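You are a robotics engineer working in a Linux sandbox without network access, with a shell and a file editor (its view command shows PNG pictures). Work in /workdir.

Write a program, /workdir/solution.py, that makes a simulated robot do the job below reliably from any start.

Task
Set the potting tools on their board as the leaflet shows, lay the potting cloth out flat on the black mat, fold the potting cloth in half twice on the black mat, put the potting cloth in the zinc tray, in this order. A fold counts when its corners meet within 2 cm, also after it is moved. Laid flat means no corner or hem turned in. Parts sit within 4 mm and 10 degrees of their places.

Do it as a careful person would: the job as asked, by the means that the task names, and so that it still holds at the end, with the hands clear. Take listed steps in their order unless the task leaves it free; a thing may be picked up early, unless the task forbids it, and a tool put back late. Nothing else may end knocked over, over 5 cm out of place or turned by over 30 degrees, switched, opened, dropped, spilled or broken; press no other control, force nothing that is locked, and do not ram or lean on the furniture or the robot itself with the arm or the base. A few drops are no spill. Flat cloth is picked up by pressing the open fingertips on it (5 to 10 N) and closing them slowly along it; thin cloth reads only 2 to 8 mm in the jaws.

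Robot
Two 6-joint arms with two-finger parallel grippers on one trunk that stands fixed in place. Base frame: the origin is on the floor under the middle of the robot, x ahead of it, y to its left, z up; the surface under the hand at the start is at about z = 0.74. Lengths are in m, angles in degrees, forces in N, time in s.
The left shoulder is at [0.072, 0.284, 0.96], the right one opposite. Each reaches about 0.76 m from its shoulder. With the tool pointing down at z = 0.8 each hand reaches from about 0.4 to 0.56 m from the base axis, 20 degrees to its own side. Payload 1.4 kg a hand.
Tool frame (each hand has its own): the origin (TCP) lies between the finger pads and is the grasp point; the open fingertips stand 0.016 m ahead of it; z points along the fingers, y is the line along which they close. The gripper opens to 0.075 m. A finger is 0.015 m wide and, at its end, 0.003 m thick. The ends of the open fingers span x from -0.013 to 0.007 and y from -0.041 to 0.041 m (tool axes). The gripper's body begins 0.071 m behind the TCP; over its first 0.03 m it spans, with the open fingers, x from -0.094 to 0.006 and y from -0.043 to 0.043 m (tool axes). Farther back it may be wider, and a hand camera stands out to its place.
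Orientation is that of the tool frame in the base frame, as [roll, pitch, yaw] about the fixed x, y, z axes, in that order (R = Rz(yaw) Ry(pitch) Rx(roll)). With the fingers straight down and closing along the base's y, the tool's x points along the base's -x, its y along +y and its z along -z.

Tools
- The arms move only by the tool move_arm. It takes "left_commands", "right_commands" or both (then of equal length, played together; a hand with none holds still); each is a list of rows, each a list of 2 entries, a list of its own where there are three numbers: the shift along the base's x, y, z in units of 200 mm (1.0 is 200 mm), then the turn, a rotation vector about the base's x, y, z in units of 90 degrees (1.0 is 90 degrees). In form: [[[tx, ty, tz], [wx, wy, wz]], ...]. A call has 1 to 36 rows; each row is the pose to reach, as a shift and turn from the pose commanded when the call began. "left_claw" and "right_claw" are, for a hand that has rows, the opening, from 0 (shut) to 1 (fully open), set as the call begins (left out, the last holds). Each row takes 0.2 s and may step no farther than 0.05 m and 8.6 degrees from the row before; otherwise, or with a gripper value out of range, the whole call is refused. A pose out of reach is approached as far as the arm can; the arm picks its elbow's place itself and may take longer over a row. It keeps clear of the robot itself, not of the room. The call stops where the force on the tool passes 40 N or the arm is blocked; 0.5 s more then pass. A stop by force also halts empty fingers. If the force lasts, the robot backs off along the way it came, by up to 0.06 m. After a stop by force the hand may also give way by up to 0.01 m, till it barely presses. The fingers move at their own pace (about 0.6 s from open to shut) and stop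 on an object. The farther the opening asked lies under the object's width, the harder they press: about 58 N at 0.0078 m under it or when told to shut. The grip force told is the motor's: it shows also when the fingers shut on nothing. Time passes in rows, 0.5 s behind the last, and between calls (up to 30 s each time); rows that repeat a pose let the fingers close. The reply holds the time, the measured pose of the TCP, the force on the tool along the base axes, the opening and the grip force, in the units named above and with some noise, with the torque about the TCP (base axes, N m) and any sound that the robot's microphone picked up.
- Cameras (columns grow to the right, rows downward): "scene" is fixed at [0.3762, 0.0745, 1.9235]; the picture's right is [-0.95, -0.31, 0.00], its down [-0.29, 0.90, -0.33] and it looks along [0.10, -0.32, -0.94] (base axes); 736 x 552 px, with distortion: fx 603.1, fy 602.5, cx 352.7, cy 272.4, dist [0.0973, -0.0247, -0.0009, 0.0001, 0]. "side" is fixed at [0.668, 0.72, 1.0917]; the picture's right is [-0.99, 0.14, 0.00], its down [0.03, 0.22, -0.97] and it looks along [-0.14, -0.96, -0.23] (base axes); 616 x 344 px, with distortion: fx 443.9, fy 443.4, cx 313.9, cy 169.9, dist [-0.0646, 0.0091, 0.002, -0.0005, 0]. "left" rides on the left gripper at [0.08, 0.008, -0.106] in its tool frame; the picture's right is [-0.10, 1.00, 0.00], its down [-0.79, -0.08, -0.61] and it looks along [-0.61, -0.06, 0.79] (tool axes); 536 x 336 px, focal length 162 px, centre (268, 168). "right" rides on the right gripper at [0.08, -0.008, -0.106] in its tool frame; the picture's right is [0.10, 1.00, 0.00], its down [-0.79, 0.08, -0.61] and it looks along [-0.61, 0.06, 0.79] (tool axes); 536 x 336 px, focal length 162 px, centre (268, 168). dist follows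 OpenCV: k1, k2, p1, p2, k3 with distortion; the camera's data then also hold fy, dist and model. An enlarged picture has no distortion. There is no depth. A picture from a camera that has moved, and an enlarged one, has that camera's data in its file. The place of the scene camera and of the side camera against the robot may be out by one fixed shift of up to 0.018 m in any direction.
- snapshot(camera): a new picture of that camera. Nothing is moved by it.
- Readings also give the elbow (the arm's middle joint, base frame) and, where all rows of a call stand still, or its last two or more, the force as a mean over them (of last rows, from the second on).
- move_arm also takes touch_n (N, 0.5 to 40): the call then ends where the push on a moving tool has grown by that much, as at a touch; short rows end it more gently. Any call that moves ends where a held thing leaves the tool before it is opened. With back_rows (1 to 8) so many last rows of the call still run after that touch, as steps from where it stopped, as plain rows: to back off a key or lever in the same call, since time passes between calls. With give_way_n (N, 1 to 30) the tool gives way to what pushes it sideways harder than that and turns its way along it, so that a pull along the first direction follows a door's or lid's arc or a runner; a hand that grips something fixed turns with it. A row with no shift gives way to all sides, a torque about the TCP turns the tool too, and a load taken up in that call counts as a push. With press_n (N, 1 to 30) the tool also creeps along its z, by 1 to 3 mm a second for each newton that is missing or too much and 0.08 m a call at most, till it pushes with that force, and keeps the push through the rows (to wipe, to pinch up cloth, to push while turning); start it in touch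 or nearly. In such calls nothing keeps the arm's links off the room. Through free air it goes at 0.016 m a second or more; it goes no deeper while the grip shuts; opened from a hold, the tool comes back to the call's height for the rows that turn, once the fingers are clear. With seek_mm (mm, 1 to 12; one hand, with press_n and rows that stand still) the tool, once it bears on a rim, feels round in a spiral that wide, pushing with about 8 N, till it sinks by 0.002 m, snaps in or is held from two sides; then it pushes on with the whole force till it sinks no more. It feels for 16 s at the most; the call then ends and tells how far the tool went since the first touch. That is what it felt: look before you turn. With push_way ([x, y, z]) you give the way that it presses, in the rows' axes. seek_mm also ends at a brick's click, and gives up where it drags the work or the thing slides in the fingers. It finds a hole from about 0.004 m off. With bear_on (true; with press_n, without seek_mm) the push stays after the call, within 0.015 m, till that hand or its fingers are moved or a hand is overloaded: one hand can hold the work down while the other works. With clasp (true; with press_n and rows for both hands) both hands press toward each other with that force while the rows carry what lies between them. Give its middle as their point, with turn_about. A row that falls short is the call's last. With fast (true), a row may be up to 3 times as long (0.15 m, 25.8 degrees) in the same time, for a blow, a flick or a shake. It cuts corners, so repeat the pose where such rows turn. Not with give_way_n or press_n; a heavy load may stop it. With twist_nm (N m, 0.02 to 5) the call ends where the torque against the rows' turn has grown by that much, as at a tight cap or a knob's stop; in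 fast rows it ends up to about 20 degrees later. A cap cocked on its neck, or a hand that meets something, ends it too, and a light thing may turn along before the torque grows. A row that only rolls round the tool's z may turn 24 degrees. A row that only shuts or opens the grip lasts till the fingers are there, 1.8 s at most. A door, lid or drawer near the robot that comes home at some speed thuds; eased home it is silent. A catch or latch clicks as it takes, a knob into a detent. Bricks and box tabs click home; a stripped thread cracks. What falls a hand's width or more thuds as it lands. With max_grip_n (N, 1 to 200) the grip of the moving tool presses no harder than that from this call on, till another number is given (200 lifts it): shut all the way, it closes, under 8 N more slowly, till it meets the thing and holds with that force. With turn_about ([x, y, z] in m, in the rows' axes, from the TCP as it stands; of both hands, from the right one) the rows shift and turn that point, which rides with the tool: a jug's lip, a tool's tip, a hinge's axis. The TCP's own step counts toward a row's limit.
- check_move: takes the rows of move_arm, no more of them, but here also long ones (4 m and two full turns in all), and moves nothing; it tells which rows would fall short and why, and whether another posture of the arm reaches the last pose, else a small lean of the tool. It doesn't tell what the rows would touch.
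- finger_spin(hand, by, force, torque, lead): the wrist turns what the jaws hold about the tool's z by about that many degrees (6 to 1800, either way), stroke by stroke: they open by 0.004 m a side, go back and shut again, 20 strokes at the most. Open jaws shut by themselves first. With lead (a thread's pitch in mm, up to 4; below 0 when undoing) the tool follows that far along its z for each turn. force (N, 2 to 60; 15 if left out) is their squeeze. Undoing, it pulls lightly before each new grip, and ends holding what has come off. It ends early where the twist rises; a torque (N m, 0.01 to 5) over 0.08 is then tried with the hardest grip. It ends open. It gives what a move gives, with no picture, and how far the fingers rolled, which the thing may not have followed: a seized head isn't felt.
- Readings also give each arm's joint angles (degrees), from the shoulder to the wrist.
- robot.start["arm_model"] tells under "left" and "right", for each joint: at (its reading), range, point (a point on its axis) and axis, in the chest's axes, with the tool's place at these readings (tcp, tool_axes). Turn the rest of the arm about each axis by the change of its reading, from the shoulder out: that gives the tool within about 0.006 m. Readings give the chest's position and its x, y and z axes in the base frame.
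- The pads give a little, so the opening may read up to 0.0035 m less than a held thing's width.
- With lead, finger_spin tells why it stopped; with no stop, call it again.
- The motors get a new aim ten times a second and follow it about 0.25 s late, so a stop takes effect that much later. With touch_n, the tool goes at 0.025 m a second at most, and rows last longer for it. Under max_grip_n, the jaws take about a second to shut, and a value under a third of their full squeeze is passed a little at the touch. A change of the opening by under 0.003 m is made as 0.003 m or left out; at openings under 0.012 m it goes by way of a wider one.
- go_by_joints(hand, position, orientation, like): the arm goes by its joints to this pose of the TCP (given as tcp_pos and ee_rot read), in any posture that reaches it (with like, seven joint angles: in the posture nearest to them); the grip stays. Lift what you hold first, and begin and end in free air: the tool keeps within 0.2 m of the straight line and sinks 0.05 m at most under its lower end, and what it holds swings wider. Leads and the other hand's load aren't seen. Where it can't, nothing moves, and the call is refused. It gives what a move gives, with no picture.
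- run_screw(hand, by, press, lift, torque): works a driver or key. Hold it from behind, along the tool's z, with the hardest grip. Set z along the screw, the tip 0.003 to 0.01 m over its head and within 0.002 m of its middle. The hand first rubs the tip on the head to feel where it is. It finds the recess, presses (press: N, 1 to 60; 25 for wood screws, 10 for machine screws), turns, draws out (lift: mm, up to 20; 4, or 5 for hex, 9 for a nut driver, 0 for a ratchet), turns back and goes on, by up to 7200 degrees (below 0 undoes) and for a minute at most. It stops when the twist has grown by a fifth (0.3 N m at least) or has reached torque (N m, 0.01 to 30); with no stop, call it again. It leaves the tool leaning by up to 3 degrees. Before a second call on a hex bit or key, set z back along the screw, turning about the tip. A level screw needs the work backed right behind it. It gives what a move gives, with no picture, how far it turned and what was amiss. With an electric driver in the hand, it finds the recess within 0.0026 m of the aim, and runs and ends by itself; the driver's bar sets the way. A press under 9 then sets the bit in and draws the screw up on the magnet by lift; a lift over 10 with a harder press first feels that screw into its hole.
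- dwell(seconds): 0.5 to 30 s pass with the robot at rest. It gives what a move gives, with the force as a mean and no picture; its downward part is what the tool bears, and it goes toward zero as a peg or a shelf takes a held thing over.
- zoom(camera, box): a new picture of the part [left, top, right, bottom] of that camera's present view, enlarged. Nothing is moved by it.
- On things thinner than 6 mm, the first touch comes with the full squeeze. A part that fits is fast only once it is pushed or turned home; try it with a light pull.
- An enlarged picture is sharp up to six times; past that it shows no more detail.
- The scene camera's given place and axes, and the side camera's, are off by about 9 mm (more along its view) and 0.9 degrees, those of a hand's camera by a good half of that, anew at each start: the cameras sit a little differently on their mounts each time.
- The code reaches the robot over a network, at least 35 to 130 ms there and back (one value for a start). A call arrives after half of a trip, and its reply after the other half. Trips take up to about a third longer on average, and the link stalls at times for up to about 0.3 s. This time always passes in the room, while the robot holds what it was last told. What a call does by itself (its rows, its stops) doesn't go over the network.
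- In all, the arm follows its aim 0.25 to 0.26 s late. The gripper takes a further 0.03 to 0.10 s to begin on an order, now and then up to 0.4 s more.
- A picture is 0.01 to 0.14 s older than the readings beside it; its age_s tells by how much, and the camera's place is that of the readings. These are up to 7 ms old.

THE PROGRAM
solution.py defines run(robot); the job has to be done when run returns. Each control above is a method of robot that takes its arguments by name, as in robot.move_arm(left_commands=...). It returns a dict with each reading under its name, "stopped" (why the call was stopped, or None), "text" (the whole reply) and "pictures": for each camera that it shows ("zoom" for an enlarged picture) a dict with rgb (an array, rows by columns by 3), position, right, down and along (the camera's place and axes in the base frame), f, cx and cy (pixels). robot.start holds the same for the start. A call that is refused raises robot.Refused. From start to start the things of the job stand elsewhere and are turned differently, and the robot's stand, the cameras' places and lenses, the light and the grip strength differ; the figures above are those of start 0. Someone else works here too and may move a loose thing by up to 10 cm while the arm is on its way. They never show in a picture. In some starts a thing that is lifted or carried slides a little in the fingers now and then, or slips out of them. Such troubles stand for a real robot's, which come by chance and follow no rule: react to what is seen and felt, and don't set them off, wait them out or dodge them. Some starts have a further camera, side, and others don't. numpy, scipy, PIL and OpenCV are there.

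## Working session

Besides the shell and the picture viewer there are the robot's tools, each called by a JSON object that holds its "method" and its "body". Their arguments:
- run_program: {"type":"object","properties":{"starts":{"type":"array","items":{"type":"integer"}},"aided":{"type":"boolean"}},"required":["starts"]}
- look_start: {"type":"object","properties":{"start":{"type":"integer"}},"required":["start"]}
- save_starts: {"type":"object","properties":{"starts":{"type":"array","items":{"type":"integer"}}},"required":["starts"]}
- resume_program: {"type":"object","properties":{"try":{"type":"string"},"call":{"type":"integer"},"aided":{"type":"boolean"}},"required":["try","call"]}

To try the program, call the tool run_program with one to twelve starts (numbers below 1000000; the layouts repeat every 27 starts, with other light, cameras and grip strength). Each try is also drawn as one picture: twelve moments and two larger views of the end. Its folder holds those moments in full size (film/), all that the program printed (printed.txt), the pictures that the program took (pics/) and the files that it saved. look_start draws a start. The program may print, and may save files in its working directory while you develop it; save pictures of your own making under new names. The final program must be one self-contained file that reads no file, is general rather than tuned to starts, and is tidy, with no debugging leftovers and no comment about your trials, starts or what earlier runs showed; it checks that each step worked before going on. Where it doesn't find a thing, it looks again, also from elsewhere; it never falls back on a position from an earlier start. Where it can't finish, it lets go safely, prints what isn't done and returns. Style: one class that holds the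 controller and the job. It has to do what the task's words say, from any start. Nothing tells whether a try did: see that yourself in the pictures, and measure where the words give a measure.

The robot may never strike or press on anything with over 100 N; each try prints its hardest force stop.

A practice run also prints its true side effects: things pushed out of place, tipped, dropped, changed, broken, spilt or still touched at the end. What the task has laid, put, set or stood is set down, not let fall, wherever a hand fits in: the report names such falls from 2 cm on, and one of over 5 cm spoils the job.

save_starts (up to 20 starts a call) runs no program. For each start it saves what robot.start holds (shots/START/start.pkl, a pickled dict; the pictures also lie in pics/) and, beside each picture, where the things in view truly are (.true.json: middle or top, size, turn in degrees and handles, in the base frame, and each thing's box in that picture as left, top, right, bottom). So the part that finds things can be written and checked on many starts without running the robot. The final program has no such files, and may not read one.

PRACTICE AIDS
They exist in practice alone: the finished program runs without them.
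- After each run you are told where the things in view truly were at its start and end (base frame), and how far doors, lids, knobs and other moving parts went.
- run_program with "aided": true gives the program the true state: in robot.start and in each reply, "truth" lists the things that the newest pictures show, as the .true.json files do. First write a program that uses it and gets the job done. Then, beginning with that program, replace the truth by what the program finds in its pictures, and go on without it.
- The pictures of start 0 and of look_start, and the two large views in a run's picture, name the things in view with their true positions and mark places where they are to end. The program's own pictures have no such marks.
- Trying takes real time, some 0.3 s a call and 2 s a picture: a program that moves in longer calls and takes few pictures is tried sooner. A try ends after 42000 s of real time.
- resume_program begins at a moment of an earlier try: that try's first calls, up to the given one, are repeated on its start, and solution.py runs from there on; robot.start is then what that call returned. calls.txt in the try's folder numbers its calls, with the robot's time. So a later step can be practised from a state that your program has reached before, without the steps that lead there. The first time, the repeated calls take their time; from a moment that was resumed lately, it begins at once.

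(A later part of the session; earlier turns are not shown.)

```bash
cd /workdir; cat > t3.py <<'E'
from dev import *
s=start(1)
for i in (0,1,2,3):
  s=start(i)
  for h in HANDS: print(h,(inverse(read_pose(s,h))@camera_of(s['pictures'][h]).T)[:3].ravel())
MT=inverse(read_pose(start(1),'left'))@camera_of(start(1)['pictures']['left']).T
h='left'
def grav(q):
    J=arm_joints(h,q);T=tool_pose(h,q);pts=[(J[0]+J[1])/2,(J[1]+J[2])/2,J[3],apply(T,[-.044,0,-.1])];m=[1.2,1.,.45,.7]
    tau=np.zeros(6)
    for k in range(6):
        d=np.zeros(6);d[k]=1e-4;J2=arm_joints(h,q+d);T2=tool_pose(h,q+d);p2=[(J2[0]+J2[1])/2,(J2[1]+J2[2])/2,J2[3],apply(T2,[-.044,0,-.1])]
        tau[k]=-sum(mm*9.81*(b[2]-a[2]) for mm,a,b in zip(m,pts,p2))/1e-4
    return tau
for run in ('006_start1','006_start23'):
    out=pickle.load(open(f'tmp/{run}.pkl','rb'))
    Q=[solve_arm(h,o[0]@inverse(MT))[0] for o in out]
    D=[np.zeros(6)]+[np.sign(b-a) for a,b in zip(Q,Q[1:])]
    keep=[i for i,o in enumerate(out) if o[2]>250 and o[3]>.85 and o[7] is None and i>0]
    G=[grav(q) for q in Q]
    def res(v,use):
        E=[]
        for i in keep:
            dq=v[:6]+use[0]*v[12:18]*G[i]+use[1]*v[18:24]*D[i]+use[2]*v[24:30]*np.tanh(G[i]/.1)
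            T=tool_pose(h,Q[i]+dq)@MT@pose(turn(v[6:9]),v[9:12]);T=pose(turn(v[30:33]),v[33:36])@T
            E.append(np.r_[turn_of(T[:3,:3]@out[i][1][:3,:3].T)*.2,T[:3,3]-out[i][1][:3,3]])
        return np.r_[np.ravel(E),v[:30]*.002,v[30:33]*.05,v[33:]*.3]
    for use in ((0,0,0),(1,0,0),(1,1,0),(1,1,1)):
        r=optimize.least_squares(res,np.zeros(36),args=(use,));E=r.fun[:-36].reshape(-1,6)
        print(run,use,len(keep),'rot',np.degrees(E[:,:3].std(0)/.2).round(2),'pos',(E[:,3:].std(0)*1000).round(1))
        v=r.x;print('  off',np.degrees(v[:6]).round(1),'mount',np.degrees(v[6:9]).round(1),(v[9:12]*1e3).round(1),'cmp',np.degrees(v[12:18]).round(2),'dir',np.degrees(v[18:24]).round(2),'gs',np.degrees(v[24:30]).round(2),'base',np.degrees(v[30:33]).round(1),(v[33:]*1e3).round(1))
E
python3 t3.py
```

```text
left [-0.0979 -0.7874 -0.6087  0.0792  0.9952 -0.0773 -0.0601  0.0075  0.0003 -0.6116  0.7912 -0.106 ]
right [ 0.0969 -0.7879 -0.6081  0.0794  0.9953  0.0771  0.0588 -0.0089  0.0005 -0.611   0.7916 -0.1061]
left [-0.0967 -0.787  -0.6093  0.0792  0.9953 -0.0762 -0.0596  0.0072  0.0005 -0.6122  0.7907 -0.1058]
right [ 0.0975 -0.787  -0.6093  0.082   0.9952  0.0772  0.0595 -0.0094  0.0002 -0.6122  0.7907 -0.1036]
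left [-0.0959 -0.7866 -0.6099  0.079   0.9954 -0.0764 -0.058   0.0076 -0.001  -0.6127  0.7903 -0.1057]
right [ 0.0995 -0.787  -0.6089  0.0794  0.995   0.0779  0.0619 -0.0091 -0.0013 -0.6121  0.7908 -0.1058]
left [-0.0988 -0.7885 -0.607   0.0788  0.9951 -0.0779 -0.0607  0.0076  0.0006 -0.61    0.7924 -0.1061]
right [ 0.0959 -0.7886 -0.6074  0.0793  0.9954  0.0755  0.0592 -0.0088 -0.0008 -0.6103  0.7922 -0.1058]
006_start1 (0, 0, 0) 33 rot [0.17 0.3  0.27] pos [0.9 0.9 0.6]
  off [-0.2 -0.5  0.7 -0.2  2.4 -0.1] mount [0.4 0.1 0.2] [ 6.4 -0.4 -0.9] cmp [-0.  0. -0.  0.  0.  0.] dir [ 0. -0. -0.  0.  0. -0.] gs [-0.  0.  0.  0. -0.  0.] base [ 0.3 -0.3 -0.8] [ 1.5  0.8 -6.3]
006_start1 (1, 0, 0) 33 rot [0.16 0.26 0.26] pos [0.8 0.9 0.5]
  off [-0.6 -0.9  0.8 -0.2  2.4 -0.2] mount [0.4 0.1 0.2] [ 6.4 -0.9 -0.1] cmp [-0.    0.05 -0.02  0.62  1.53 -0.  ] dir [-0.  0. -0. -0.  0.  0.] gs [-0. -0.  0. -0. -0.  0.] base [ 0.4 -0.5 -1.2] [ 2.5  2.2 -6.9]
006_start1 (1, 1, 0) 33 rot [0.12 0.21 0.14] pos [0.8 0.8 0.4]
  off [-0.8 -0.7  0.5 -0.   2.5 -0.1] mount [0.4 0.1 0.2] [ 6.5 -1.2 -0.3] cmp [ 0.    0.05 -0.    0.46  1.11  0.  ] dir [-0.1  -0.06 -0.04 -0.11 -0.11 -0.19] gs [ 0. -0. -0.  0. -0.  0.] base [ 0.4 -0.7 -1.5] [ 3.1  2.5 -7.3]
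006_start1 (1, 1, 1) 33 rot [0.12 0.21 0.14] pos [0.8 0.8 0.4]
  off [-0.8 -0.3  0.3 -0.2  2.5 -0.1] mount [0.4 0.1 0.2] [ 6.5 -1.2 -0.3] cmp [-0.    0.05 -0.01  0.33 -0.13 -0.  ] dir [-0.1  -0.07 -0.04 -0.11 -0.1  -0.19] gs [ 0.   -0.32  0.26  0.21  0.2   0.  ] base [ 0.4 -0.7 -1.5] [ 3.1  2.5 -7.3]
006_start23 (0, 0, 0) 39 rot [0.44 0.56 0.83] pos [1.8 1.5 1.4]
  off [-2.1 -0.5  2.5  0.1  0.9 -2.3] mount [-0.1 -1.6  1.6] [ 4.3 -3.3 -0.1] cmp [-0.  0. -0. -0.  0.  0.] dir [ 0.  0.  0.  0. -0.  0.] gs [-0. -0.  0. -0.  0.  0.] base [ 0.1 -0.  -2. ] [ 2.7 -2.1  2.8]
006_start23 (1, 0, 0) 39 rot [0.43 0.48 0.82] pos [1.8 1.5 1.3]
  off [-3.3 -0.5  3.3 -0.2  0.9 -2.3] mount [-0.  -1.6  1.6] [ 4.3 -4.4  1.3] cmp [ 0.    0.04 -0.19  1.18  3.25  0.  ] dir [-0.  0. -0.  0. -0. -0.] gs [ 0. -0. -0. -0. -0.  0.] base [ 0.3 -0.5 -3.1] [5.4 1.2 2.2]
006_start23 (1, 1, 0) 39 rot [0.27 0.37 0.37] pos [1.2 1.3 1. ]
  off [-4.  -0.7  2.1  0.5  1.  -2.2] mount [-0.  -1.6  1.6] [ 4.4 -4.9  0.6] cmp [-0.    0.11 -0.03  1.01  2.05 -0.  ] dir [-0.08 -0.1   0.02 -0.34 -0.29 -0.73] gs [-0. -0. -0.  0.  0. -0.] base [ 0.3 -0.9 -4. ] [ 7.5  3.5 -1.2]
006_start23 (1, 1, 1) 39 rot [0.27 0.37 0.37] pos [1.2 1.3 1. ]
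  off [-4.  -0.4  1.   0.6  1.  -2.2] mount [-0.  -1.6  1.6] [ 4.4 -4.9  0.6] cmp [-0.    0.11 -0.03  1.05  1.48 -0.  ] dir [-0.08 -0.1   0.02 -0.34 -0.29 -0.73] gs [ 0.   -0.36  1.04 -0.06  0.09 -0.  ] base [ 0.3 -0.9 -4. ] [ 7.5  3.5 -1.2]
```

```bash
cd /workdir
cat > t4.py <<'E'
from dev import *
for i in range(0,40,2):
    s=start(i);T=truth(i);o=[]
    for cn in ('scene','left','right'):
        c=camera_of(s['pictures'][cn]);f=c.rgb.astype(float)
        R,G,B=f.transpose(2,0,1);g=(G>1.12*R)&(G>1.05*B)&(G>40)&(B>.6*G)
        o.append(f'{np.median(f[g],0).astype(int) if g.sum()>300 else None}')
    c=camera_of(s['pictures']['scene'])
    if 'black mat' in T:
        m=T['black mat'];M=flat_pose(*m['top'],np.radians(m['yaw']));im=ortho(c,M,-.2,.2,-.2,.2,.004).reshape(-1,3);o.append(str(np.median(im,0)))
    m=T['kit tray'];M=flat_pose(*m['top'],np.radians(m['yaw']));im=ortho(c,M,-.12,.12,-.12,.12,.004).reshape(-1,3);o.append(str(np.median(im,0)))
    m=T['tool board'];M=flat_pose(*m['centre'],np.radians(m['yaw']));im=ortho(c,M,-.07,.07,-.15,.15,.004).reshape(-1,3);o.append(str(np.median(im,0)))
    print(i,*o)
c=load('runs/004_start0/pics/000_scene.png')
for k in (1,7,8,9,10):
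    z=load(f'runs/004_start0/pics/{k:03d}_zoom.png');u=np.mgrid[50:700:20,50:500:20].transpose(1,2,0);P=on_plane(z,u,.74)
    print(np.median(sample(z.rgb,u)/(sample(c.rgb,project(c,P))+.1),(0,1)))
E
python3 t4.py
```

```text
0 [ 81 101  88] [ 89 113  99] [104 127 114] [60. 59. 63.] [93. 91. 90.] [99. 75. 58.]
2 [120 138 114] [122 146 122] [124 146 121] [91. 84. 82.] [125. 115. 107.] [160. 117.  87.]
4 [106 123 101] [103 119  96] [116 134 113] [80. 73. 71.] [138. 125. 118.] [116.  80.  58.]
6 [123 146 125] [126 147 124] [134 161 138] [89. 84. 86.] [167. 159. 159.] [125.  94.  75.]
8 [137 166 147] [ 98 119 102] [141 180 163] [95. 92. 97.] [178. 172. 176.] [113.  90.  74.]
10 [100 122 105] [108 132 117] [113 135 116] [146. 140. 141.] [127.  95.  74.]
12 [ 96 112  94] [104 124 105] [117 141 119] [73. 68. 68.] [119. 111. 107.] [121.  89.  67.]
14 [109 130 115] [127 157 141] [104 130 119] [89. 82. 83.] [181. 172. 171.] [127.  92.  75.]
16 [ 86 109 102] [ 95 113 101] [ 92 119 110] [59. 59. 66.] [114. 115. 123.] [104.  82.  72.]
18 [120 144 124] [109 134 117] [105 128 111] [81. 78. 80.] [202. 194. 199.] [143. 106.  85.]
20 [ 94 108  87] [120 144 123] [116 135 115] [75. 68. 65.] [125. 114. 104.] [129.  91.  69.]
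22 [103 119  95] [115 136 114] [107 124 102] [81. 73. 69.] [137. 126. 118.] [117.  83.  60.]
24 [ 96 109  88] [ 95 117 102] [ 94 113  97] [74. 66. 64.] [130. 115. 105.] [138.  96.  74.]
26 [ 93 118 100] [ 93 113  97] [101 123 105] [67. 67. 68.] [127. 126. 124.] [112.  84.  62.]
28 [105 123 100] [133 158 134] [138 168 144] [91. 84. 81.] [145. 135. 126.] [137.  98.  69.]
30 [ 98 121 109] [125 153 136] [130 161 145] [81. 80. 86.] [117. 113. 115.] [131. 100.  81.]
32 [ 90 110  95] [ 99 120 100] [106 123 106] [61. 60. 61.] [106. 102. 102.] [107.  79.  59.]
34 [111 132 115] [106 125 109] [101 119 100] [79. 75. 79.] [138. 131. 129.] [238. 221. 224.]
36 [ 89 111  95] [105 131 111] [ 79 100  85] [102. 100.  99.] [105.  79.  59.]
38 [ 97 116 104] [129 164 153] [120 145 130] [77. 73. 78.] [115. 109. 111.] [129.  95.  76.]
[0.985  0.9845 0.9847]
[0.9715 0.9707 0.9697]
[0.9896 0.9906 0.9891]
[0.954 0.954 0.95 ]
[0.9632 0.9639 0.9639]
```

```bash
cd /workdir; cat > t5.py <<'E'
from dev import *
h='left'
def grav(q):
    J=arm_joints(h,q);T=tool_pose(h,q);pts=[(J[0]+J[1])/2,(J[1]+J[2])/2,J[3],apply(T,[-.044,0,-.1])];m=[1.2,1.,.45,.7]
    tau=np.zeros(6)
    for k in range(6):
        d=np.zeros(6);d[k]=1e-4;J2=arm_joints(h,q+d);T2=tool_pose(h,q+d);p2=[(J2[0]+J2[1])/2,(J2[1]+J2[2])/2,J2[3],apply(T2,[-.044,0,-.1])]
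        tau[k]=-sum(mm*9.81*(b[2]-a[2]) for mm,a,b in zip(m,pts,p2))/1e-4
    return tau
for run,i in (('006_start1',1),('006_start23',23)):
    tr,log=pickle.load(open(f'runs/{run}/log.pkl','rb'))
    prev=read_pose(start(i),h);cmd=prev.copy();X=[]
    for e in log:
        T=e['T'];c0=solve_arm(h,cmd)[0]
        cmd=pose(T[:3,:3]@prev[:3,:3].T@cmd[:3,:3],cmd[:3,3]+T[:3,3]-prev[:3,3]);q0=solve_arm(h,prev)[0]
        prev=read_pose(e['r'],h);qc,sl=solve_arm(h,cmd);q=solve_arm(h,prev)[0]
        X.append((np.degrees(qc-q),np.degrees(q-q0),grav(q),e.get('again'),sl))
    for x in X[:14]: print(x[0].round(1),x[1].round(1),x[3],round(x[4],2))
    for j in range(6):
        k=[x for x in X if abs(x[1][j])>2]
        A=np.array([[1,np.sign(x[1][j]),x[2][j],np.sign(x[1][j])*abs(x[2][j])] for x in k]);y=np.array([x[0][j] for x in k])
        w=np.linalg.lstsq(A,y,rcond=1e-3)[0];print(j,w.round(2),(A@w-y).std().round(2))
E
python3 t5.py
```

```text
[-0.1  1.5  0.5 -1.4 -0.9  1.2] [-72.2  20.2   8.  -40.8  -2.7  47.3] None 0.74
[ 0.1 -1.4  0.9 -1.   0.7 -1.6] [  43.6  -14.9   21.7  -22.4    9.6 -150.6] None 0.7
[-0.1  1.4 -1.2  1.1 -0.8  1.8] [-31.9  12.  -24.4  34.   -5.7  65.7] None 0.62
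[ 0.2 -0.9  0.3  0.6  1.5 -1.3] [ 43.4 -20.6  20.8   0.9  15.  -12.4] None 0.61
[ 0.4  2.5 -4.   3.1 -1.3 -0.9] [-28.7  45.5 -67.7  22.2  -8.1 -13.6] None 0.18
[ 0.4 -1.2  0.7 -1.7  1.2  2.8] [ 26.8 -42.1  65.1 -32.6   7.9  83.8] None 0.84
[-0.4 -1.   1.  -0.9  0.8 -2.5] [ -12.8  -12.6   21.8   -6.7    2.9 -103.9] None 0.68
[ 0.4  1.1 -1.   1.3 -0.9  2.3] [  5.2  14.4 -32.9  12.7  -6.   57.3] None 0.68
[-0.1  0.5  1.   0.5 -0.8  1.3] [-44.1   3.    0.2   6.7  -9.9  48.3] None 0.58
[-0.1  0.7 -0.1  0.8  0.1  0.4] [ 0.   1.1  0.   1.2 -0.2  0.9] 0 0.55
[-0.   0.9 -1.1  0.8  0.8 -0.4] [-0.1  0.  -0.   0.3  0.2 -0.1] 1 0.55
[-0.1  0.8 -0.7  0.4  0.5 -0.9] [ 0.1  0.3 -1.4  0.4  1.  -0.3] 2 0.55
[ 1.  -0.4  0.8 -2.3 -0.4  1.4] [ 37.6 -39.1  40.  -26.  -12.9   4.1] None 0.58
[ 0.5  0.6 -0.8 -1.1 -1.6 -1.9] [  3.1  16.1  -5.6  -5.6 -12.3 -20.7] None 0.71
0 [0.09 0.17 0.   0.  ] 0.28
1 [-0.23  0.16  0.01  0.16] 0.3
2 [-1.35  0.81  0.25  0.03] 0.5
3 [ 0.49  1.2  -1.09  0.35] 0.61
4 [-0.03  0.96 -1.01  1.05] 0.35
5 [ 0.07  1.59 -0.    0.  ] 0.51
[-0.   1.2 -1.4 -0.7 -0.8  0.9] [-71.   28.1 -11.4 -27.8  -1.8  45.3] None 0.72
[ 0.3 -1.6  0.5 -0.9  0.9 -1.7] [  36.7  -13.9   19.4  -20.8    7.6 -154. ] None 0.66
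[-0.2  1.1 -0.9  1.2 -0.9  1.7] [-25.4  12.8 -27.5  34.7  -3.   68.2] None 0.45
[ 0.1 -1.1  0.4 -1.   1.5 -0.9] [ 35.7 -22.2  29.9  -5.4  14.  -15.4] None 0.58
[-0.4  1.1 -1.3 -0.3  0.7  2.2] [-0.4  2.9 -6.5 -6.5  4.  74.8] None 0.68
[-0.5 -1.4  0.7 -1.2  0.4 -2.2] [ -11.7  -10.7   29.2  -17.5    0.2 -110.8] None 0.9
[ 0.5  1.6 -1.2  1.6 -0.6  2.3] [  4.6  14.2 -41.2  21.   -7.   62.4] None 0.59
[-0.1  0.8  1.2  0.3 -0.9  1.5] [-37.3   2.    2.6   6.9 -10.3  48.5] None 0.49
[ 0.7 -1.   0.4 -1.9 -0.5  1. ] [ 32.9 -34.   47.4 -35.2 -11.2  10. ] None 0.75
[ 0.7 -1.   0.2 -0.6  0.1  0.1] [ 0.2 -2.1  0.  -3.4 -0.1  0.4] 0 0.75
[ 0.4 -0.9 -0.   1.   0.5 -0.5] [ 0.4 -0.3 -0.1 -0.1  0.2 -0.4] 1 0.76
[ 0.2 -0.8 -0.2  1.4  0.5 -0.3] [-0.1 -0.   0.   1.2  0.4 -0.8] 2 0.76
[ 0.5  0.5 -1.1  1.4 -1.3 -1.8] [  0.9  13.4  -8.7   1.6 -10.2 -24.1] None 0.93
[-0.3  1.3 -1.3  1.3  0.6  0.9] [-28.7  13.4 -27.4  34.8  14.6  41. ] None 0.49
0 [0.05 0.18 0.   0.  ] 0.24
1 [-0.2   0.32  0.    0.13] 0.22
2 [-1.81  1.18  0.37 -0.06] 0.36
3 [0.06 1.3  0.07 0.61] 0.69
4 [ 0.04  1.08 -2.56 -1.61] 0.35
5 [ 0.04  1.41 -0.    0.  ] 0.5
```

```bash
cd /workdir; cat > exp/fric.py <<'E'
def run(robot):
    a=Arm(robot); rng=np.random.default_rng(2); out=[]
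    h='left'
    for p,lean in (([.42,.3,.85],.1),([.6,.25,.86],.6)):
        T=pose(hand_axes(0,lean),p)
        a.r=robot.go_by_joints(hand=h,position=p,orientation=Rotation.from_matrix(T[:3,:3]).as_euler('xyz',degrees=True).tolist())
        qc=solve_arm(h,T)[0]; cmd=T
        out.append((qc,a.rd()))
        seq=[.5]*10+[-.5]*12+[1.]*5+[-1.]*5+[.25]*10
        for d in seq:
            qn=qc+np.radians(d)*np.array([1,1,-1,1,1,1]); N=tool_pose(h,qn)
            row=[((N[:3,3]-cmd[:3,3])/.2).tolist(),(turn_of(N[:3,:3]@cmd[:3,:3].T)/(np.pi/2)).tolist()]
            a.r=robot.move_arm(left_commands=[row]*3); qc=qn; cmd=N
            out.append((qc,a.rd()))
    pickle.dump(out,open('log.pkl','wb'))
E
./mk.sh fric
```

```text
(no output)
```

{"method": "run_program", "body": {"starts": [1]}}

```text
start 1: the program ran to its end; ended at 107 s after 86 calls; force stops 0; side effects: none; picture: runs/007_start1/film.png
truly, at the start (base frame, m): tool board middle [0.442, 0.427, 0.751], turned -147.0 degrees; red mini spade middle [0.462, -0.362, 0.753], turned -13.0 degrees; yellow mini rake middle [0.497, -0.204, 0.754], turned -13.0 degrees; blue mini brush middle [0.448, -0.414, 0.753], turned -13.0 degrees; purple mini dibber middle [0.484, -0.256, 0.753], turned -13.0 degrees; white mini fork middle [0.474, -0.309, 0.753], turned -13.0 degrees; squeeze bottle middle [0.593, -0.374, 0.807], turned -103.0 degrees; air blower middle [0.576, -0.446, 0.8], turned -103.0 degrees; sealed powder tub middle [0.609, -0.302, 0.767], turned -103.0 degrees; twine spool middle [0.625, -0.23, 0.769], turned -103.0 degrees; potting cloth middle [0.44, 0.089, 0.764], its own corners [[0.339, 0.162, 0.743], [0.428, 0.092, 0.743], [0.546, 0.012, 0.743], [0.366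, 0.131, 0.77]], 20% lying open; black mat top [0.436, 0.1, 0.742], turned -90.0 degrees; kit tray top [0.518, -0.319, 0.744], turned -103.0 degrees; zinc tray middle [0.518, -0.319, 0.748], turned -103.0 degrees
truly, at the end (base frame, m): tool board middle [0.442, 0.427, 0.751], turned -147.0 degrees; red mini spade middle [0.462, -0.362, 0.753], turned -13.0 degrees; yellow mini rake middle [0.497, -0.204, 0.754], turned -13.0 degrees; blue mini brush middle [0.448, -0.414, 0.753], turned -13.0 degrees; purple mini dibber middle [0.484, -0.256, 0.753], turned -13.0 degrees; white mini fork middle [0.474, -0.309, 0.753], turned -13.0 degrees; squeeze bottle middle [0.593, -0.374, 0.807], turned -103.0 degrees; air blower middle [0.576, -0.446, 0.8], turned -103.0 degrees; sealed powder tub middle [0.609, -0.302, 0.767], turned -103.0 degrees; twine spool middle [0.625, -0.23, 0.769], turned -103.0 degrees; potting cloth middle [0.44, 0.089, 0.764], its own corners [[0.339, 0.162, 0.743], [0.428, 0.092, 0.743], [0.546, 0.012, 0.743], [0.366, 0.131, 0.77]], 20% lying open; black mat top [0.436, 0.1, 0.742], turned -90.0 degrees; kit tray top [0.518, -0.319, 0.744], turned -103.0 degrees; leaflet middle [0.763, 0.433, 0.873], turned -85.0 degrees; zinc tray middle [0.518, -0.319, 0.748], turned -103.0 degrees
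```

```bash
cd /workdir; cat > t6.py <<'E'
from dev import *
h='left'
def jac(q):
    T=tool_pose(h,q);J=[]
    for k in range(6):
        d=np.zeros(6);d[k]=1e-5;U=tool_pose(h,q+d);J.append(np.r_[U[:3,3]-T[:3,3],turn_of(U[:3,:3]@T[:3,:3].T)]/1e-5)
    return np.array(J)
out=pickle.load(open(sorted(glob.glob('runs/*/log.pkl'))[-1],'rb'))
X=[];Y=[]
for i,(qc,r) in enumerate(out):
    q=solve_arm(h,read_pose(r,h))[0];tau=jac(q)@np.r_[r['left_ft_force'],r['left_ft_torque']]
    X.append(np.degrees(qc-q));Y.append(tau)
    if i<43: print(np.degrees(qc-out[0][0])[0].round(2),X[-1].round(2),tau.round(2))
X=np.array(X);Y=np.array(Y)
for j in range(6):
    for sl in (slice(0,43),slice(43,86)):
        w=np.polyfit(Y[sl,j],X[sl,j],1);print(j,w,(np.polyval(w,Y[sl,j])-X[sl,j]).std().round(2),X[sl,j].min().round(2),X[sl,j].max().round(2))
E
python3 t6.py
```

```text
0.0 [ 0.47 -0.12  0.46 -2.48 -0.46 -2.63] [-0.43 -0.33 -0.42 -0.15  0.18 -0.01]
0.5 [ 0.4   0.42 -0.11 -0.24  0.02 -0.39] [-0.33 -0.44 -0.41 -0.11  0.16  0.  ]
1.0 [ 0.39  0.84 -0.51  0.13  0.41 -0.01] [-0.01  0.18  0.74  0.54  0.   -0.02]
1.5 [ 0.35  0.92 -0.78  0.31  0.71  0.46] [-0.02  0.3   1.05  0.76 -0.02 -0.  ]
2.0 [ 0.36  1.42 -1.3   0.82  0.69  0.66] [ 0.04  0.34  1.16  0.81 -0.02 -0.01]
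2.5 [ 0.51  1.31 -1.17  0.68  0.97  0.62] [-0.    0.4   1.06  0.72 -0.03 -0.05]
3.0 [ 0.25  1.01 -0.77  0.42  0.44  0.35] [-0.26  0.63  1.32  0.82  0.09 -0.06]
3.5 [ 0.28  1.02 -0.87  0.39  0.76  0.68] [-0.1  -0.    0.8   0.72  0.05 -0.06]
4.0 [ 0.15  1.15 -1.03  0.64  0.54  0.45] [-0.25  0.4   1.16  0.8   0.08 -0.06]
4.5 [ 0.46  1.06 -0.92  0.47  0.76  0.55] [-0.26  0.35  1.    0.66  0.08 -0.04]
5.0 [ 0.1   1.26 -1.2   0.77  0.47  0.59] [-0.09  0.52  1.31  0.88 -0.   -0.03]
4.5 [-0.15  0.73 -0.63  0.23  0.07  0.14] [-0.23  0.13  0.76  0.6   0.13 -0.08]
4.0 [-0.47  0.3  -0.22 -0.13 -0.34 -0.28] [0.02 0.46 0.54 0.21 0.01 0.  ]
3.5 [-0.33 -0.17  0.32 -0.17 -0.57 -0.54] [ 0.09 -0.51 -0.77 -0.36  0.01  0.04]
3.0 [-0.28 -0.62  0.78 -0.61 -0.56 -0.78] [-0.05 -0.27 -0.54 -0.34  0.05  0.03]
2.5 [-0.58 -1.14  0.93 -0.81 -0.74 -0.88] [ 0.31  0.1  -0.38 -0.4  -0.11  0.07]
2.0 [-0.57 -1.52  0.67 -0.51 -0.72 -0.77] [-0.01 -0.25 -0.9  -0.66  0.06  0.02]
1.5 [-0.35 -1.42  0.55 -0.43 -0.51 -0.55] [ 0.07 -0.21 -0.97 -0.75 -0.02  0.07]
1.0 [-0.41 -1.46  0.58 -0.49 -0.59 -0.6 ] [ 0.17 -0.39 -1.32 -0.96 -0.05  0.05]
0.5 [-0.41 -1.47  0.65 -0.54 -0.67 -0.51] [ 0.07 -0.44 -1.4  -1.    0.03  0.03]
0.0 [-0.5  -1.59  0.69 -0.53 -0.65 -0.7 ] [ 0.17 -0.08 -0.9  -0.76 -0.06  0.06]
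-0.5 [-0.56 -1.49  0.72 -0.66 -0.7  -0.56] [ 0.25 -0.18 -0.85 -0.62 -0.1   0.07]
-1.0 [-0.55 -1.56  0.86 -0.74 -0.67 -0.66] [ 0.08 -0.24 -0.67 -0.42 -0.01  0.04]
0.0 [ 0.14 -0.55 -0.14  0.26  0.22  0.24] [-0.12  0.09 -0.31 -0.3   0.06 -0.  ]
1.0 [ 0.23  0.42 -0.86  0.5   0.56  0.53] [-0.2   0.29  0.52  0.28  0.04 -0.03]
2.0 [ 0.17  1.   -0.68  0.32  0.68  0.48] [-0.09  0.66  1.37  0.81  0.04 -0.11]
3.0 [ 0.44  1.22 -0.91  0.46  0.74  0.45] [ 0.36  0.11  0.76  0.63 -0.22  0.03]
4.0 [ 0.35  1.09 -0.86  0.26  0.67  0.85] [ 0.13  0.6   1.32  0.83 -0.1   0.01]
3.0 [-0.31  0.03  0.35 -0.37 -0.25 -0.11] [ 0.02 -0.17 -0.29 -0.15  0.    0.01]
2.0 [-0.39 -0.86  1.01 -0.78 -0.54 -0.49] [ 0.1  -0.31 -0.62 -0.37  0.    0.  ]
1.0 [-0.27 -1.35  0.7  -0.53 -0.72 -0.87] [ 0.2  -0.23 -1.1  -0.83 -0.06  0.03]
0.0 [-0.26 -1.44  0.58 -0.57 -0.45 -0.65] [ 0.25 -0.35 -0.92 -0.61 -0.14  0.11]
-1.0 [-0.18 -1.57  1.   -1.05 -0.65 -0.49] [ 0.04  0.09 -0.53 -0.58  0.01  0.05]
-0.75 [ 0.02 -1.28  0.65 -0.55 -0.41 -0.28] [ 0.1  -0.31 -0.78 -0.49 -0.01  0.03]
-0.5 [ 0.02 -1.05  0.43 -0.31 -0.26 -0.08] [-0.17 -0.22 -0.83 -0.6   0.09 -0.02]
-0.25 [ 0.26 -0.88  0.26 -0.17 -0.01  0.15] [ 0.37 -0.05 -0.28 -0.24 -0.16  0.  ]
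0.0 [ 0.48 -0.63  0.01  0.08  0.23  0.38] [ 0.06  0.24 -0.07 -0.23 -0.04  0.02]
0.25 [ 0.44 -0.38 -0.24  0.33  0.49  0.64] [-0.26  0.03  0.14  0.12  0.13 -0.02]
0.5 [ 0.45 -0.15 -0.52  0.24  0.7   0.45] [-0.03  0.38  0.8   0.47 -0.02 -0.  ]
0.75 [ 0.31  0.18 -0.85  0.6   0.45  0.71] [-0.26  0.31  0.18 -0.05  0.14 -0.07]
1.0 [ 0.54  0.35 -0.95  0.57  0.67  0.64] [ 0.21  0.14  0.6   0.46 -0.07 -0.04]
1.25 [ 0.3   0.61 -1.05  0.65  0.51  0.81] [ 0.11  0.69  1.21  0.67 -0.07 -0.02]
1.5 [ 0.46  0.85 -0.87  0.68  0.74  0.76] [ 0.17  0.63  1.41  0.88 -0.11 -0.02]
0 [-0.6971  0.0445] 0.35 -0.58 0.54
0 [-0.5322  0.0249] 0.26 -0.56 0.56
1 [ 2.127  -0.2805] 0.73 -1.59 1.42
1 [ 1.1379 -0.2762] 1.2 -2.06 1.65
2 [-0.7712 -0.0507] 0.3 -1.3 1.01
2 [-0.8129 -0.0585] 0.31 -1.31 1.1
3 [ 0.7645 -0.0966] 0.44 -2.48 0.82
3 [ 0.7512 -0.1439] 0.56 -2.11 1.21
4 [0.1267 0.0474] 0.57 -0.74 0.97
4 [3.3519 0.0538] 0.5 -0.96 1.0
5 [-8.6387 -0.0234] 0.56 -2.63 0.85
5 [-6.982   0.0184] 0.36 -0.9 0.91
```

```bash
cd /workdir
rm src/b_board.py; cat > src/b_vision.py <<'E'


# ---------------------------------------------------------------- colours and outlines

TABLE_GREEN = np.array([105.0, 128.0, 110.0])
# Ranges of log(red / green), log(blue / green) and log(green), with the softness of the first two.
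COLOURS = {
    "table": ((-0.32, -0.09), (-0.30, -0.04), (3.6, 9.0), 0.06),
    "mat": ((-0.05, 0.13), (-0.06, 0.16), (3.3, 4.72), 0.05),
    "zinc": ((-0.04, 0.12), (-0.08, 0.12), (4.55, 9.0), 0.05),
    "white": ((-0.07, 0.14), (-0.15, 0.10), (5.05, 9.0), 0.05),
    "wood": ((0.17, 0.48), (-0.45, -0.09), (3.6, 5.15), 0.06),
    "red": ((0.65, 2.2), (-0.42, 0.20), (2.6, 5.1), 0.15),
    "orange": ((0.40, 1.3), (-2.2, -0.55), (3.0, 9.0), 0.15),
    "yellow": ((-0.10, 0.36), (-2.5, -0.62), (4.2, 9.0), 0.12),
    "green": ((-2.0, -0.48), (-1.6, -0.35), (3.4, 9.0), 0.15),
    "blue": ((-1.4, -0.25), (0.25, 1.1), (3.2, 9.0), 0.15),
    "purple": ((0.22, 0.9), (0.42, 1.4), (3.0, 9.0), 0.15),
    "tan": ((0.14, 0.42), (-0.70, -0.27), (3.9, 9.0), 0.06),
    "black": ((-0.15, 0.25), (-0.2, 0.2), (0.0, 4.15), 0.1),
    "cloth": ((0.03, 0.55), (-0.55, -0.10), (3.7, 9.0), 0.05),
}


def colour_gain(rgb):
    """Per-channel gain that brings the table's green to its usual value, or None where too little table shows."""
    f = cv2.blur(rgb.astype(np.float32), (3, 3))
    red, green, blue = f.transpose(2, 0, 1)
    table = (green > 1.1 * red) & (green > 1.03 * blue) & (green > 50) & (blue > 0.72 * green) & (red > 0.65 * green)
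    return TABLE_GREEN / np.median(f[table], 0) if table.mean() > 0.01 else None


def develop(cam, gain):
    """Adds the balanced picture and its logarithmic colour coordinates to a camera."""
    raw = cv2.GaussianBlur(cam.rgb.astype(np.float32), (0, 0), 0.6)
    burnt = np.clip((raw.max(2, keepdims=True) - 235) / 20, 0, 1) * (raw.min(2, keepdims=True) > 225)
    cam.image = (raw * (gain * (1 - burnt) + gain.mean() * burnt)).astype(np.float32)
    logs = np.log(cam.image + 8)
    cam.tones = np.dstack([logs[..., 0] - logs[..., 1], logs[..., 2] - logs[..., 1], logs[..., 1]])
    cam.maps = {}
    return cam


def likeness(cam, colour):
    """How much each pixel has this colour (0 to 1); several colours may be joined by '+'."""
    if colour not in cam.maps:
        if "+" in colour:
            cam.maps[colour] = np.max([likeness(cam, c) for c in colour.split("+")], 0)
        else:
            *ranges, soft = COLOURS[colour]
            inside = [np.minimum(cam.tones[..., i] - low, high - cam.tones[..., i]) / s
                      for i, ((low, high), s) in enumerate(zip(ranges, (soft, soft, 0.25)))]
            cam.maps[colour] = np.clip(np.min(inside, 0) + 0.5, 0, 1).astype(np.float32)
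    return cam.maps[colour]


def box_outline(middle, half, step, corner=0.0015):
    """Points on a level rectangle's sides with their outward normals."""
    points, normals = [], []
    for axis, sign in itertools.product((0, 1), (1, -1)):
        reach = half[1 - axis] - corner
        along = np.linspace(-reach, reach, max(2, int(2 * reach / step) + 1))
        p, n = np.zeros((len(along), 3)), np.zeros((len(along), 3))
        p[:, axis], p[:, 1 - axis], n[:, axis] = sign * half[axis], along, sign
        points.append(p + [middle[0], middle[1], 0])
        normals.append(n)
    return np.concatenate(points), np.concatenate(normals)


def box_grid(middle, half, step, z=0.0):
    xs, ys = (np.linspace(m - h, m + h, max(1, round(2 * h / step) + 1)) if h else [m] for m, h in zip(middle, half))
    return lift_to(np.array(list(itertools.product(xs, ys))), z)


def edge(points, normals, inside, outside=None, tangents=None):
    """A stretch of outline in a thing's own frame, with the colours on its two sides."""
    tangents = np.cross(UP, normals) if tangents is None else tangents
    return NS(points=points, normals=normals, tangents=tangents, inside=inside, outside=outside)


def trace(cam, T, edges, reach, hidden=None):
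    """Looks for each outline point within reach pixels across the outline; gives model points, pixels and normals."""
    found, tried = [], 0
    offsets = np.arange(-reach - 3, reach + 3.01, 0.5)
    for e in edges:
        P = apply(T, e.points)
        u = project(cam, P)
        usable = in_view(cam, u, 3) & ((P - cam.T[:3, 3]) @ cam.T[:3, 2] > 0.02)
        if hidden is not None:
            usable &= ~hidden(P, u)
        if not usable.any():
            continue
        P, u = P[usable], u[usable]
        tried += len(P)
        t = project(cam, P + 5e-4 * e.tangents[usable] @ T[:3, :3].T) - u
        m = np.stack([t[:, 1], -t[:, 0]], 1) / (np.linalg.norm(t, axis=1, keepdims=True) + 1e-9)
        m *= np.where(((project(cam, P + 5e-4 * e.normals[usable] @ T[:3, :3].T) - u) * m).sum(1) < 0, -1, 1)[:, None]
        line = u[:, None] + offsets[None, :, None] * m[:, None]

        def sides(colour):
            mean = ndimage.uniform_filter1d(sample(likeness(cam, colour), line), 4, axis=1)
            return mean[:, 2:-9], mean[:, 10:-1]

        before, after = sides(e.inside)
        score = before - after
        if e.outside:
            score = np.minimum(score, sides(e.outside)[1] * 1.3)
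        score = score * in_view(cam, line[:, 6:-5]) * (1 - 0.25 * np.abs(offsets[6:-5]) / (reach + 3))
        profile = sample(cam.image, line)
        slope = np.linalg.norm(profile[:, 2:] - profile[:, :-2], axis=2)
        rows = np.arange(len(P))[:, None]
        near = np.clip(score.argmax(1)[:, None] + 5 + np.arange(-4, 5), 1, slope.shape[1] - 2)
        peak = near[rows[:, 0], (slope[rows, near] * np.hanning(15)[3:-3]).argmax(1)]
        a, b, c = slope[rows, peak[:, None] + [-1, 0, 1]].T
        offset = offsets[peak + 1] + 0.5 * np.clip(0.5 * (a - c) / np.minimum(a - 2 * b + c, -1e-6), -1, 1)
        good = score.max(1) > 0.35
        found.append((e.points[usable][good], (u + offset[:, None] * m)[good], m[good]))
    if not found:
        return NS(points=np.zeros((0, 3)), pixels=np.zeros((0, 2)), normals=np.zeros((0, 2)), tried=0)
    points, pixels, normals = (np.concatenate(x) for x in zip(*found))
    return NS(points=points, pixels=pixels, normals=normals, tried=tried)


def fit_outlines(views, spread, reaches, start=None, tolerance=1.0):
    """Fits parameters with a normal prior of this spread; views(v) lists (camera, pose, edges, hidden) to be matched."""
    spread = np.asarray(spread, float)
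    v = np.zeros(len(spread)) if start is None else np.asarray(start, float) / spread
    for reach in reaches:
        traces = [trace(cam, T, edges() if callable(edges) else edges, reach, hidden)
                  for cam, T, edges, hidden in views(v * spread)]
        scale = max(reach / 4, 0.5 * tolerance)

        def misses(w):
            return np.concatenate([((project(cam, apply(T, t.points)) - t.pixels) * t.normals).sum(1)
                                   for (cam, T, _, _), t in zip(views(w * spread), traces)])

        for _ in range(4):
            miss = misses(v)
            J = np.stack([(misses(v + 1e-3 * d) - miss) / 1e-3 for d in np.eye(len(v))], 1)
            weight = 1 / (1 + (miss / scale) ** 2) / (3 * scale) ** 2
            information = (J.T * weight) @ J + np.eye(len(v))
            v = v - np.linalg.solve(information, (J.T * weight) @ miss + v)
    good = np.abs(misses(v)) < tolerance
    return NS(v=v * spread, good=int(good.sum()), share=good.sum() / max(1, sum(t.tried for t in traces)),
              covariance=np.linalg.inv(information) * np.outer(spread, spread))


def nudged(T, v):
    """A pose turned about its own origin by v[:3] and shifted by v[3:], both along the outer axes."""
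    return pose(turn(v[:3]) @ T[:3, :3], T[:3, 3] + v[3:6])


def slid(T, v):
    return nudged(T, np.array([0, 0, v[2], v[0], v[1], 0]))


def pattern_scores(cam, pattern, poses):
    """How well a pattern of (points, colour, weight) shows at each of the poses (n x 4 x 4)."""
    total = np.zeros(len(poses))
    for points, colour, weight in pattern:
        image = likeness(cam, colour)
        for i in range(0, len(poses), 8000):
            T = poses[i:i + 8000]
            P = points @ T[:, :3, :3].transpose(0, 2, 1) + T[:, None, :3, 3]
            total[i:i + 8000] += weight * sample(image, project(cam, P)).mean(1)
    return total


def level_poses(places, yaws, base=None):
    """Every place with every heading, as n x 4 x 4 poses; base turns the thing first."""
    R = Rotation.from_rotvec(np.outer(yaws, UP)).as_matrix()
    T = np.tile(np.eye(4), (len(places), len(yaws), 1, 1))
    T[..., :3, :3] = R if base is None else R @ base
    T[..., :3, 3] = np.asarray(places)[:, None]
    return T.reshape(-1, 4, 4)


def best_match(cam, pattern, poses, step, yaw_step, keep=6):
    """The pose where a pattern shows best, refined round the best candidates, and its score."""
    scores = pattern_scores(cam, pattern, poses)
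    best = poses[np.argsort(-scores)[:keep]]
    for _ in range(3):
        step, yaw_step = step / 2, yaw_step / 2
        moves = [np.array(m) * [step, step, yaw_step] for m in itertools.product((0, -1, 1), repeat=3)]
        trials = np.array([[slid(T, m) for m in moves] for T in best])
        scores = pattern_scores(cam, pattern, trials.reshape(-1, 4, 4)).reshape(len(best), -1)
        best = trials[np.arange(len(best)), scores.argmax(1)]
    return best[scores.max(1).argmax()], float(scores.max())


def places_of_colour(cam, colour, z, step, within=None):
    """Grid places on the level z, over the table's part of the room, where the colour shows."""
    middle, half = ((0.45, 0.0), (0.5, 1.05)) if within is None else within
    grid = box_grid(middle, half, step, z)
    return grid[sample(likeness(cam, colour), project(cam, grid)[None])[0] > 0.4]


# ---------------------------------------------------------------- mat, board, tray and leaflet

TABLE_Z, MAT_Z, TRAY_Z, BOARD_Z = 0.74, 0.742, 0.7445, 0.7608
MAT_HALF = np.array([0.225, 0.225])
TRAY_HALF, TRAY_RIM = np.array([0.16, 0.145]), 0.012
BOARD_HALF, BOARD_THICK = np.array([0.092, 0.175]), 0.02
TAGS = {"white": 0.01, "purple": -0.03, "blue": -0.07, "yellow": -0.11, "red": -0.15}
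TAG_X, TAG_HALF = 0.0415, np.array([0.032, 0.008])

MAT_EDGES = [edge(*box_outline((0, 0), MAT_HALF, 0.008), "mat", "table")]
TAG_EDGES = [edge(*box_outline((TAG_X, y), TAG_HALF, 0.003), colour, "wood") for colour, y in TAGS.items()]
MAT_PATTERN = [(box_outline((0, 0), MAT_HALF - 0.02, 0.03)[0], "mat", 1.0),
               (box_outline((0, 0), MAT_HALF - 0.02, 0.03)[0], "table", -2.0),
               (box_outline((0, 0), MAT_HALF + 0.02, 0.03)[0], "table", 1.5)]
BOARD_PATTERN = [(box_grid((TAG_X, y), (0.024, 0), 0.016), colour, 0.16) for colour, y in TAGS.items()] + [
    (box_outline((0, 0), BOARD_HALF - 0.008, 0.03)[0], "wood", 0.6),
    (box_outline((0, 0), BOARD_HALF + 0.014, 0.03)[0], "table+mat", 0.5)]
TRAY_PATTERN = [(box_outline((0, 0), TRAY_HALF - 0.012, 0.025)[0], "zinc", 1.0),
                (box_outline((0, 0), TRAY_HALF - 0.012, 0.025)[0], "table", -1.0),
                (box_outline((0, 0), TRAY_HALF + 0.012, 0.025)[0], "zinc", -0.5),
                (box_outline((0, 0), TRAY_HALF + 0.012, 0.025)[0], "table+mat", 1.0)]


def board_edges(cam, board):
    """The tags and the board's outline as this camera sees it: its foot on the near sides, its top on the far ones."""
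    points, normals = box_outline((0, 0), BOARD_HALF, 0.006)
    near = ((apply(inverse(board), cam.T[:3, 3]) - points) * normals).sum(1) > 0
    return TAG_EDGES + [edge(points[~near], normals[~near], "wood", "table+mat")]


def find_mat(cam):
    places = box_grid((0.45, 0.0), (0.24, 0.51), 0.03, MAT_Z)
    return best_match(cam, MAT_PATTERN, level_poses(places, np.radians(np.arange(0, 90, 7.5))), 0.03, 0.13)


def find_board(cam):
    """The board is sought with its middle tag on blue, or else its tags on any of their colours."""
    poses = [level_poses(places_of_colour(cam, colour, BOARD_Z, 0.01), np.radians(np.arange(0, 360, 6)))
             @ pose(p=[-TAG_X, -TAGS[colour], 0]) for colour in ("blue", "purple", "red")]
    poses = np.concatenate(poses)
    return best_match(cam, BOARD_PATTERN, poses, 0.012, 0.1, 12) if len(poses) else (None, 0.0)


def find_tray(cam):
    places = box_grid((0.45, 0.0), (0.39, 0.9), 0.02, TRAY_Z + 0.008)
    T, score = best_match(cam, TRAY_PATTERN, level_poses(places, np.radians(np.arange(0, 180, 9))), 0.02, 0.16, 12)
    return shifted(T, [0, 0, -0.008]), score
E
cat > t7.py <<'E'
from dev import *
import time
out={}
for i in range(40):
    s=start(i);tr=truth(i);c=camera_of(s['pictures']['scene']);develop(c,colour_gain(c.rgb));t0=time.time()
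    M,sm=find_mat(c);B,sb=find_board(c);Y,sy=find_tray(c);t1=time.time()
    def views(v):
        cc=moved_camera(c,nudged(c.T,v[:6]));b=slid(B,v[9:12])
        return [(cc,slid(M,v[6:9]),MAT_EDGES,None),(cc,b,lambda:board_edges(cc,b),None)]
    r=fit_outlines(views,[.015]*3+[.012]*3+[.02,.02,.05]*2,(8,5,3,2))
    cc=moved_camera(c,nudged(c.T,r.v[:6]));M2=slid(M,r.v[6:9]);B2=slid(B,r.v[9:12])
    m=tr.get('black mat') or truth(i%27).get('black mat') or dict(top=[.486,.15,.742],yaw=-90)
    Mt=flat_pose(*m['top'],np.radians(m['yaw']));k=round((np.radians(m['yaw'])-heading(M2[:,0]))/(np.pi/2));M2=slid(M2,[0,0,k*np.pi/2])
    G=Mt@inverse(M2);b=tr['tool board'];y=tr['kit tray']
    Bw=G@B2;Yw=G@pose(Y[:3,:3],on_plane(cc,project(c,Y[:3,3]),TRAY_Z))
    out[i]=G@cc.T
    print(i,f'{sm:.2f} {sb:.2f} {sy:.2f} t{t1-t0:.1f} {time.time()-t1:.1f} good {r.good} {r.share:.2f}','B',((Bw[:2,3]-b['centre'][:2])*1e3).round(1),round(np.degrees(wrap(heading(Bw[:,0])-np.radians(b['yaw']))),1),'Y',((Yw[:2,3]-y['top'][:2])*1e3).round(),round(np.degrees(wrap(2*(heading(Yw[:,0])-np.radians(y['yaw']))))/2),((out[i][:3,3]-c.T[:3,3])*1e3).round())
pickle.dump(out,open('tmp/scenecams.pkl','wb'))
E
python3 t7.py
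```

```text
0 1.97 1.90 1.84 t1.7 0.1 good 532 0.88 B [-0.2  0.7] 0.4 Y [ 0. -3.] -1 [  4. -20. -14.]
1 1.84 1.77 1.98 t1.5 0.1 good 528 0.87 B [0.2 0.7] 0.3 Y [1. 1.] 1 [-17. -10.   5.]
2 1.82 1.90 1.98 t1.5 0.1 good 520 0.82 B [-0.8  0.6] -0.3 Y [ 4. -2.] 0 [-9.  1. 14.]
3 1.54 1.82 1.84 t1.5 0.1 good 407 0.71 B [0.4 0.1] 0.0 Y [3. 1.] 0 [-9.  1. -0.]
4 1.80 1.42 2.00 t1.7 0.1 good 398 0.69 B [-0.2  1. ] 0.2 Y [1. 3.] 2 [16. 12. -4.]
5 1.70 1.69 1.97 t1.7 0.1 good 425 0.74 B [-0.4 -0.2] -0.1 Y [ 7. -2.] -2 [-15.  10.  21.]
6 1.47 1.00 2.00 t1.6 0.0 good 123 0.21 B [ 126.8 -126.9] 0.6 Y [ 126. -125.] -2 [ 110. -146.   -7.]
7 1.74 1.62 1.92 t1.6 0.1 good 513 0.85 B [-0.1 -1.1] 0.1 Y [ 5. -2.] 1 [14.  9. 13.]
8 1.51 0.66 2.00 t1.5 0.1 good 98 0.16 B [ 336.3 -546.3] -43.0 Y [ 1. -0.] 0 [  3. -18.   0.]
9 1.95 1.90 1.93 t1.7 0.1 good 493 0.86 B [0.1 0.1] -0.5 Y [2. 5.] -1 [17. -7. 12.]
10 1.67 1.85 2.00 t1.7 0.1 good 463 0.81 B [ 49.1 -49.4] 0.4 Y [ 53. -52.] 0 [ 64. -58. -14.]
11 2.02 1.90 2.00 t1.7 0.1 good 544 0.90 B [-0.   1.1] -0.3 Y [3. 1.] 0 [ 1. 18. -2.]
12 1.84 1.85 1.99 t2.0 0.1 good 490 0.86 B [0.1 0.1] 0.2 Y [3. 1.] 0 [  5. -11.  -1.]
13 1.92 1.25 1.99 t2.0 0.1 good 381 0.66 B [-0.5  0.6] 0.4 Y [ 2. -3.] 0 [-16.  -3.   2.]
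14 1.97 1.89 1.99 t2.0 0.1 good 555 0.88 B [0.2 0.9] -0.2 Y [0. 3.] 2 [ 16. -12.   5.]
15 2.15 1.15 1.94 t2.1 0.1 good 357 0.62 B [ 0.5 -0. ] 0.3 Y [5. 3.] 1 [-17. -17. -12.]
16 1.77 1.88 1.94 t1.9 0.1 good 452 0.79 B [-0.6  1. ] 0.6 Y [ 3. -2.] -1 [-19.  13.  -8.]
17 2.16 1.32 1.98 t2.4 0.1 good 431 0.71 B [0.6 1.3] 0.0 Y [3. 2.] 1 [  3. -13. -10.]
18 1.81 1.70 1.99 t2.3 0.1 good 481 0.80 B [-0.7  0.6] -0.2 Y [ 3. -1.] 1 [ 9.  4. 10.]
19 2.01 1.32 1.96 t2.0 0.1 good 386 0.61 B [0.6 1.2] 0.3 Y [-1.  3.] 0 [ 18.  -2. -12.]
20 1.48 1.20 1.99 t2.2 0.1 good 315 0.55 B [0.9 0.4] 0.0 Y [0. 2.] 0 [-5. -4. -2.]
21 1.96 1.75 1.98 t2.1 0.1 good 510 0.89 B [0.5 1.1] 0.2 Y [3. 2.] 0 [-8.  9. -3.]
22 1.57 1.68 1.98 t1.9 0.1 good 446 0.78 B [0.7 0.9] -0.1 Y [5. 0.] 0 [11. -8. -4.]
23 1.76 1.77 1.95 t2.0 0.1 good 509 0.89 B [0.3 0.3] -0.3 Y [1. 4.] 0 [-1.  5.  0.]
24 1.82 1.75 1.98 t1.8 0.1 good 430 0.75 B [-0.   1.2] -0.4 Y [2. 1.] -1 [ 1. -6. 11.]
25 1.93 1.83 1.99 t1.9 0.1 good 484 0.80 B [-0.7  0.1] -0.4 Y [2. 7.] 1 [ -3. -27.   8.]
26 1.88 1.87 1.91 t2.5 0.1 good 513 0.90 B [1.1 1.4] 0.4 Y [4. 0.] 0 [  2. -20.   6.]
27 2.01 1.90 1.80 t1.8 0.1 good 543 0.90 B [-0.4  0.8] 0.4 Y [5. 1.] -1 [-16.   7.  -7.]
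28 1.67 1.75 1.93 t1.6 0.1 good 494 0.86 B [0.5 1.6] 0.2 Y [-1.  3.] 0 [-2. -2. 10.]
29 1.88 1.90 1.96 t1.5 0.1 good 526 0.83 B [-1.6  0.6] -0.4 Y [ 2. -1.] 1 [-20.  -1. -10.]
30 1.48 1.90 1.96 t1.5 0.1 good 486 0.77 B [1.4 1. ] 0.0 Y [1. 2.] 1 [22. -3. -8.]
31 1.51 1.90 1.96 t1.5 0.0 good 473 0.83 B [-0.   0.6] 0.1 Y [3. 2.] 1 [ 11. -10.  13.]
32 1.83 1.51 2.00 t1.5 0.0 good 375 0.65 B [-0.   1.4] -0.4 Y [-1. -2.] 0 [-16.  22. -10.]
33 1.45 1.03 1.96 t1.6 0.1 good 215 0.38 B [ 29.9 -30.6] 1.0 Y [ 33. -27.] -2 [ 18. -31.   6.]
34 2.10 1.63 1.77 t1.5 0.1 good 489 0.85 B [ 1.  -0.1] 0.4 Y [-0.  0.] 1 [-29.  -1.  22.]
35 1.45 0.68 1.99 t1.6 0.0 good 97 0.16 B [ 330.7 -534.4] -42.5 Y [1. 2.] 0 [ 7. 13. -0.]
36 2.09 1.90 1.89 t1.6 0.1 good 551 0.91 B [ 0.1 -0.5] -0.2 Y [3. 6.] -1 [-14. -16.   3.]
37 1.51 1.22 1.92 t1.6 0.1 good 309 0.54 B [ 49.6 -50.8] 0.7 Y [ 49. -46.] -1 [ 19. -64.  17.]
38 1.86 1.90 1.92 t1.6 0.1 good 525 0.87 B [-0.3  0.8] -0.3 Y [5. 1.] -1 [-15.  -7.  19.]
39 1.82 1.63 2.00 t1.5 0.0 good 494 0.86 B [ 0.5 -0.1] 0.2 Y [2. 1.] 0 [-13. -15.   5.]
```

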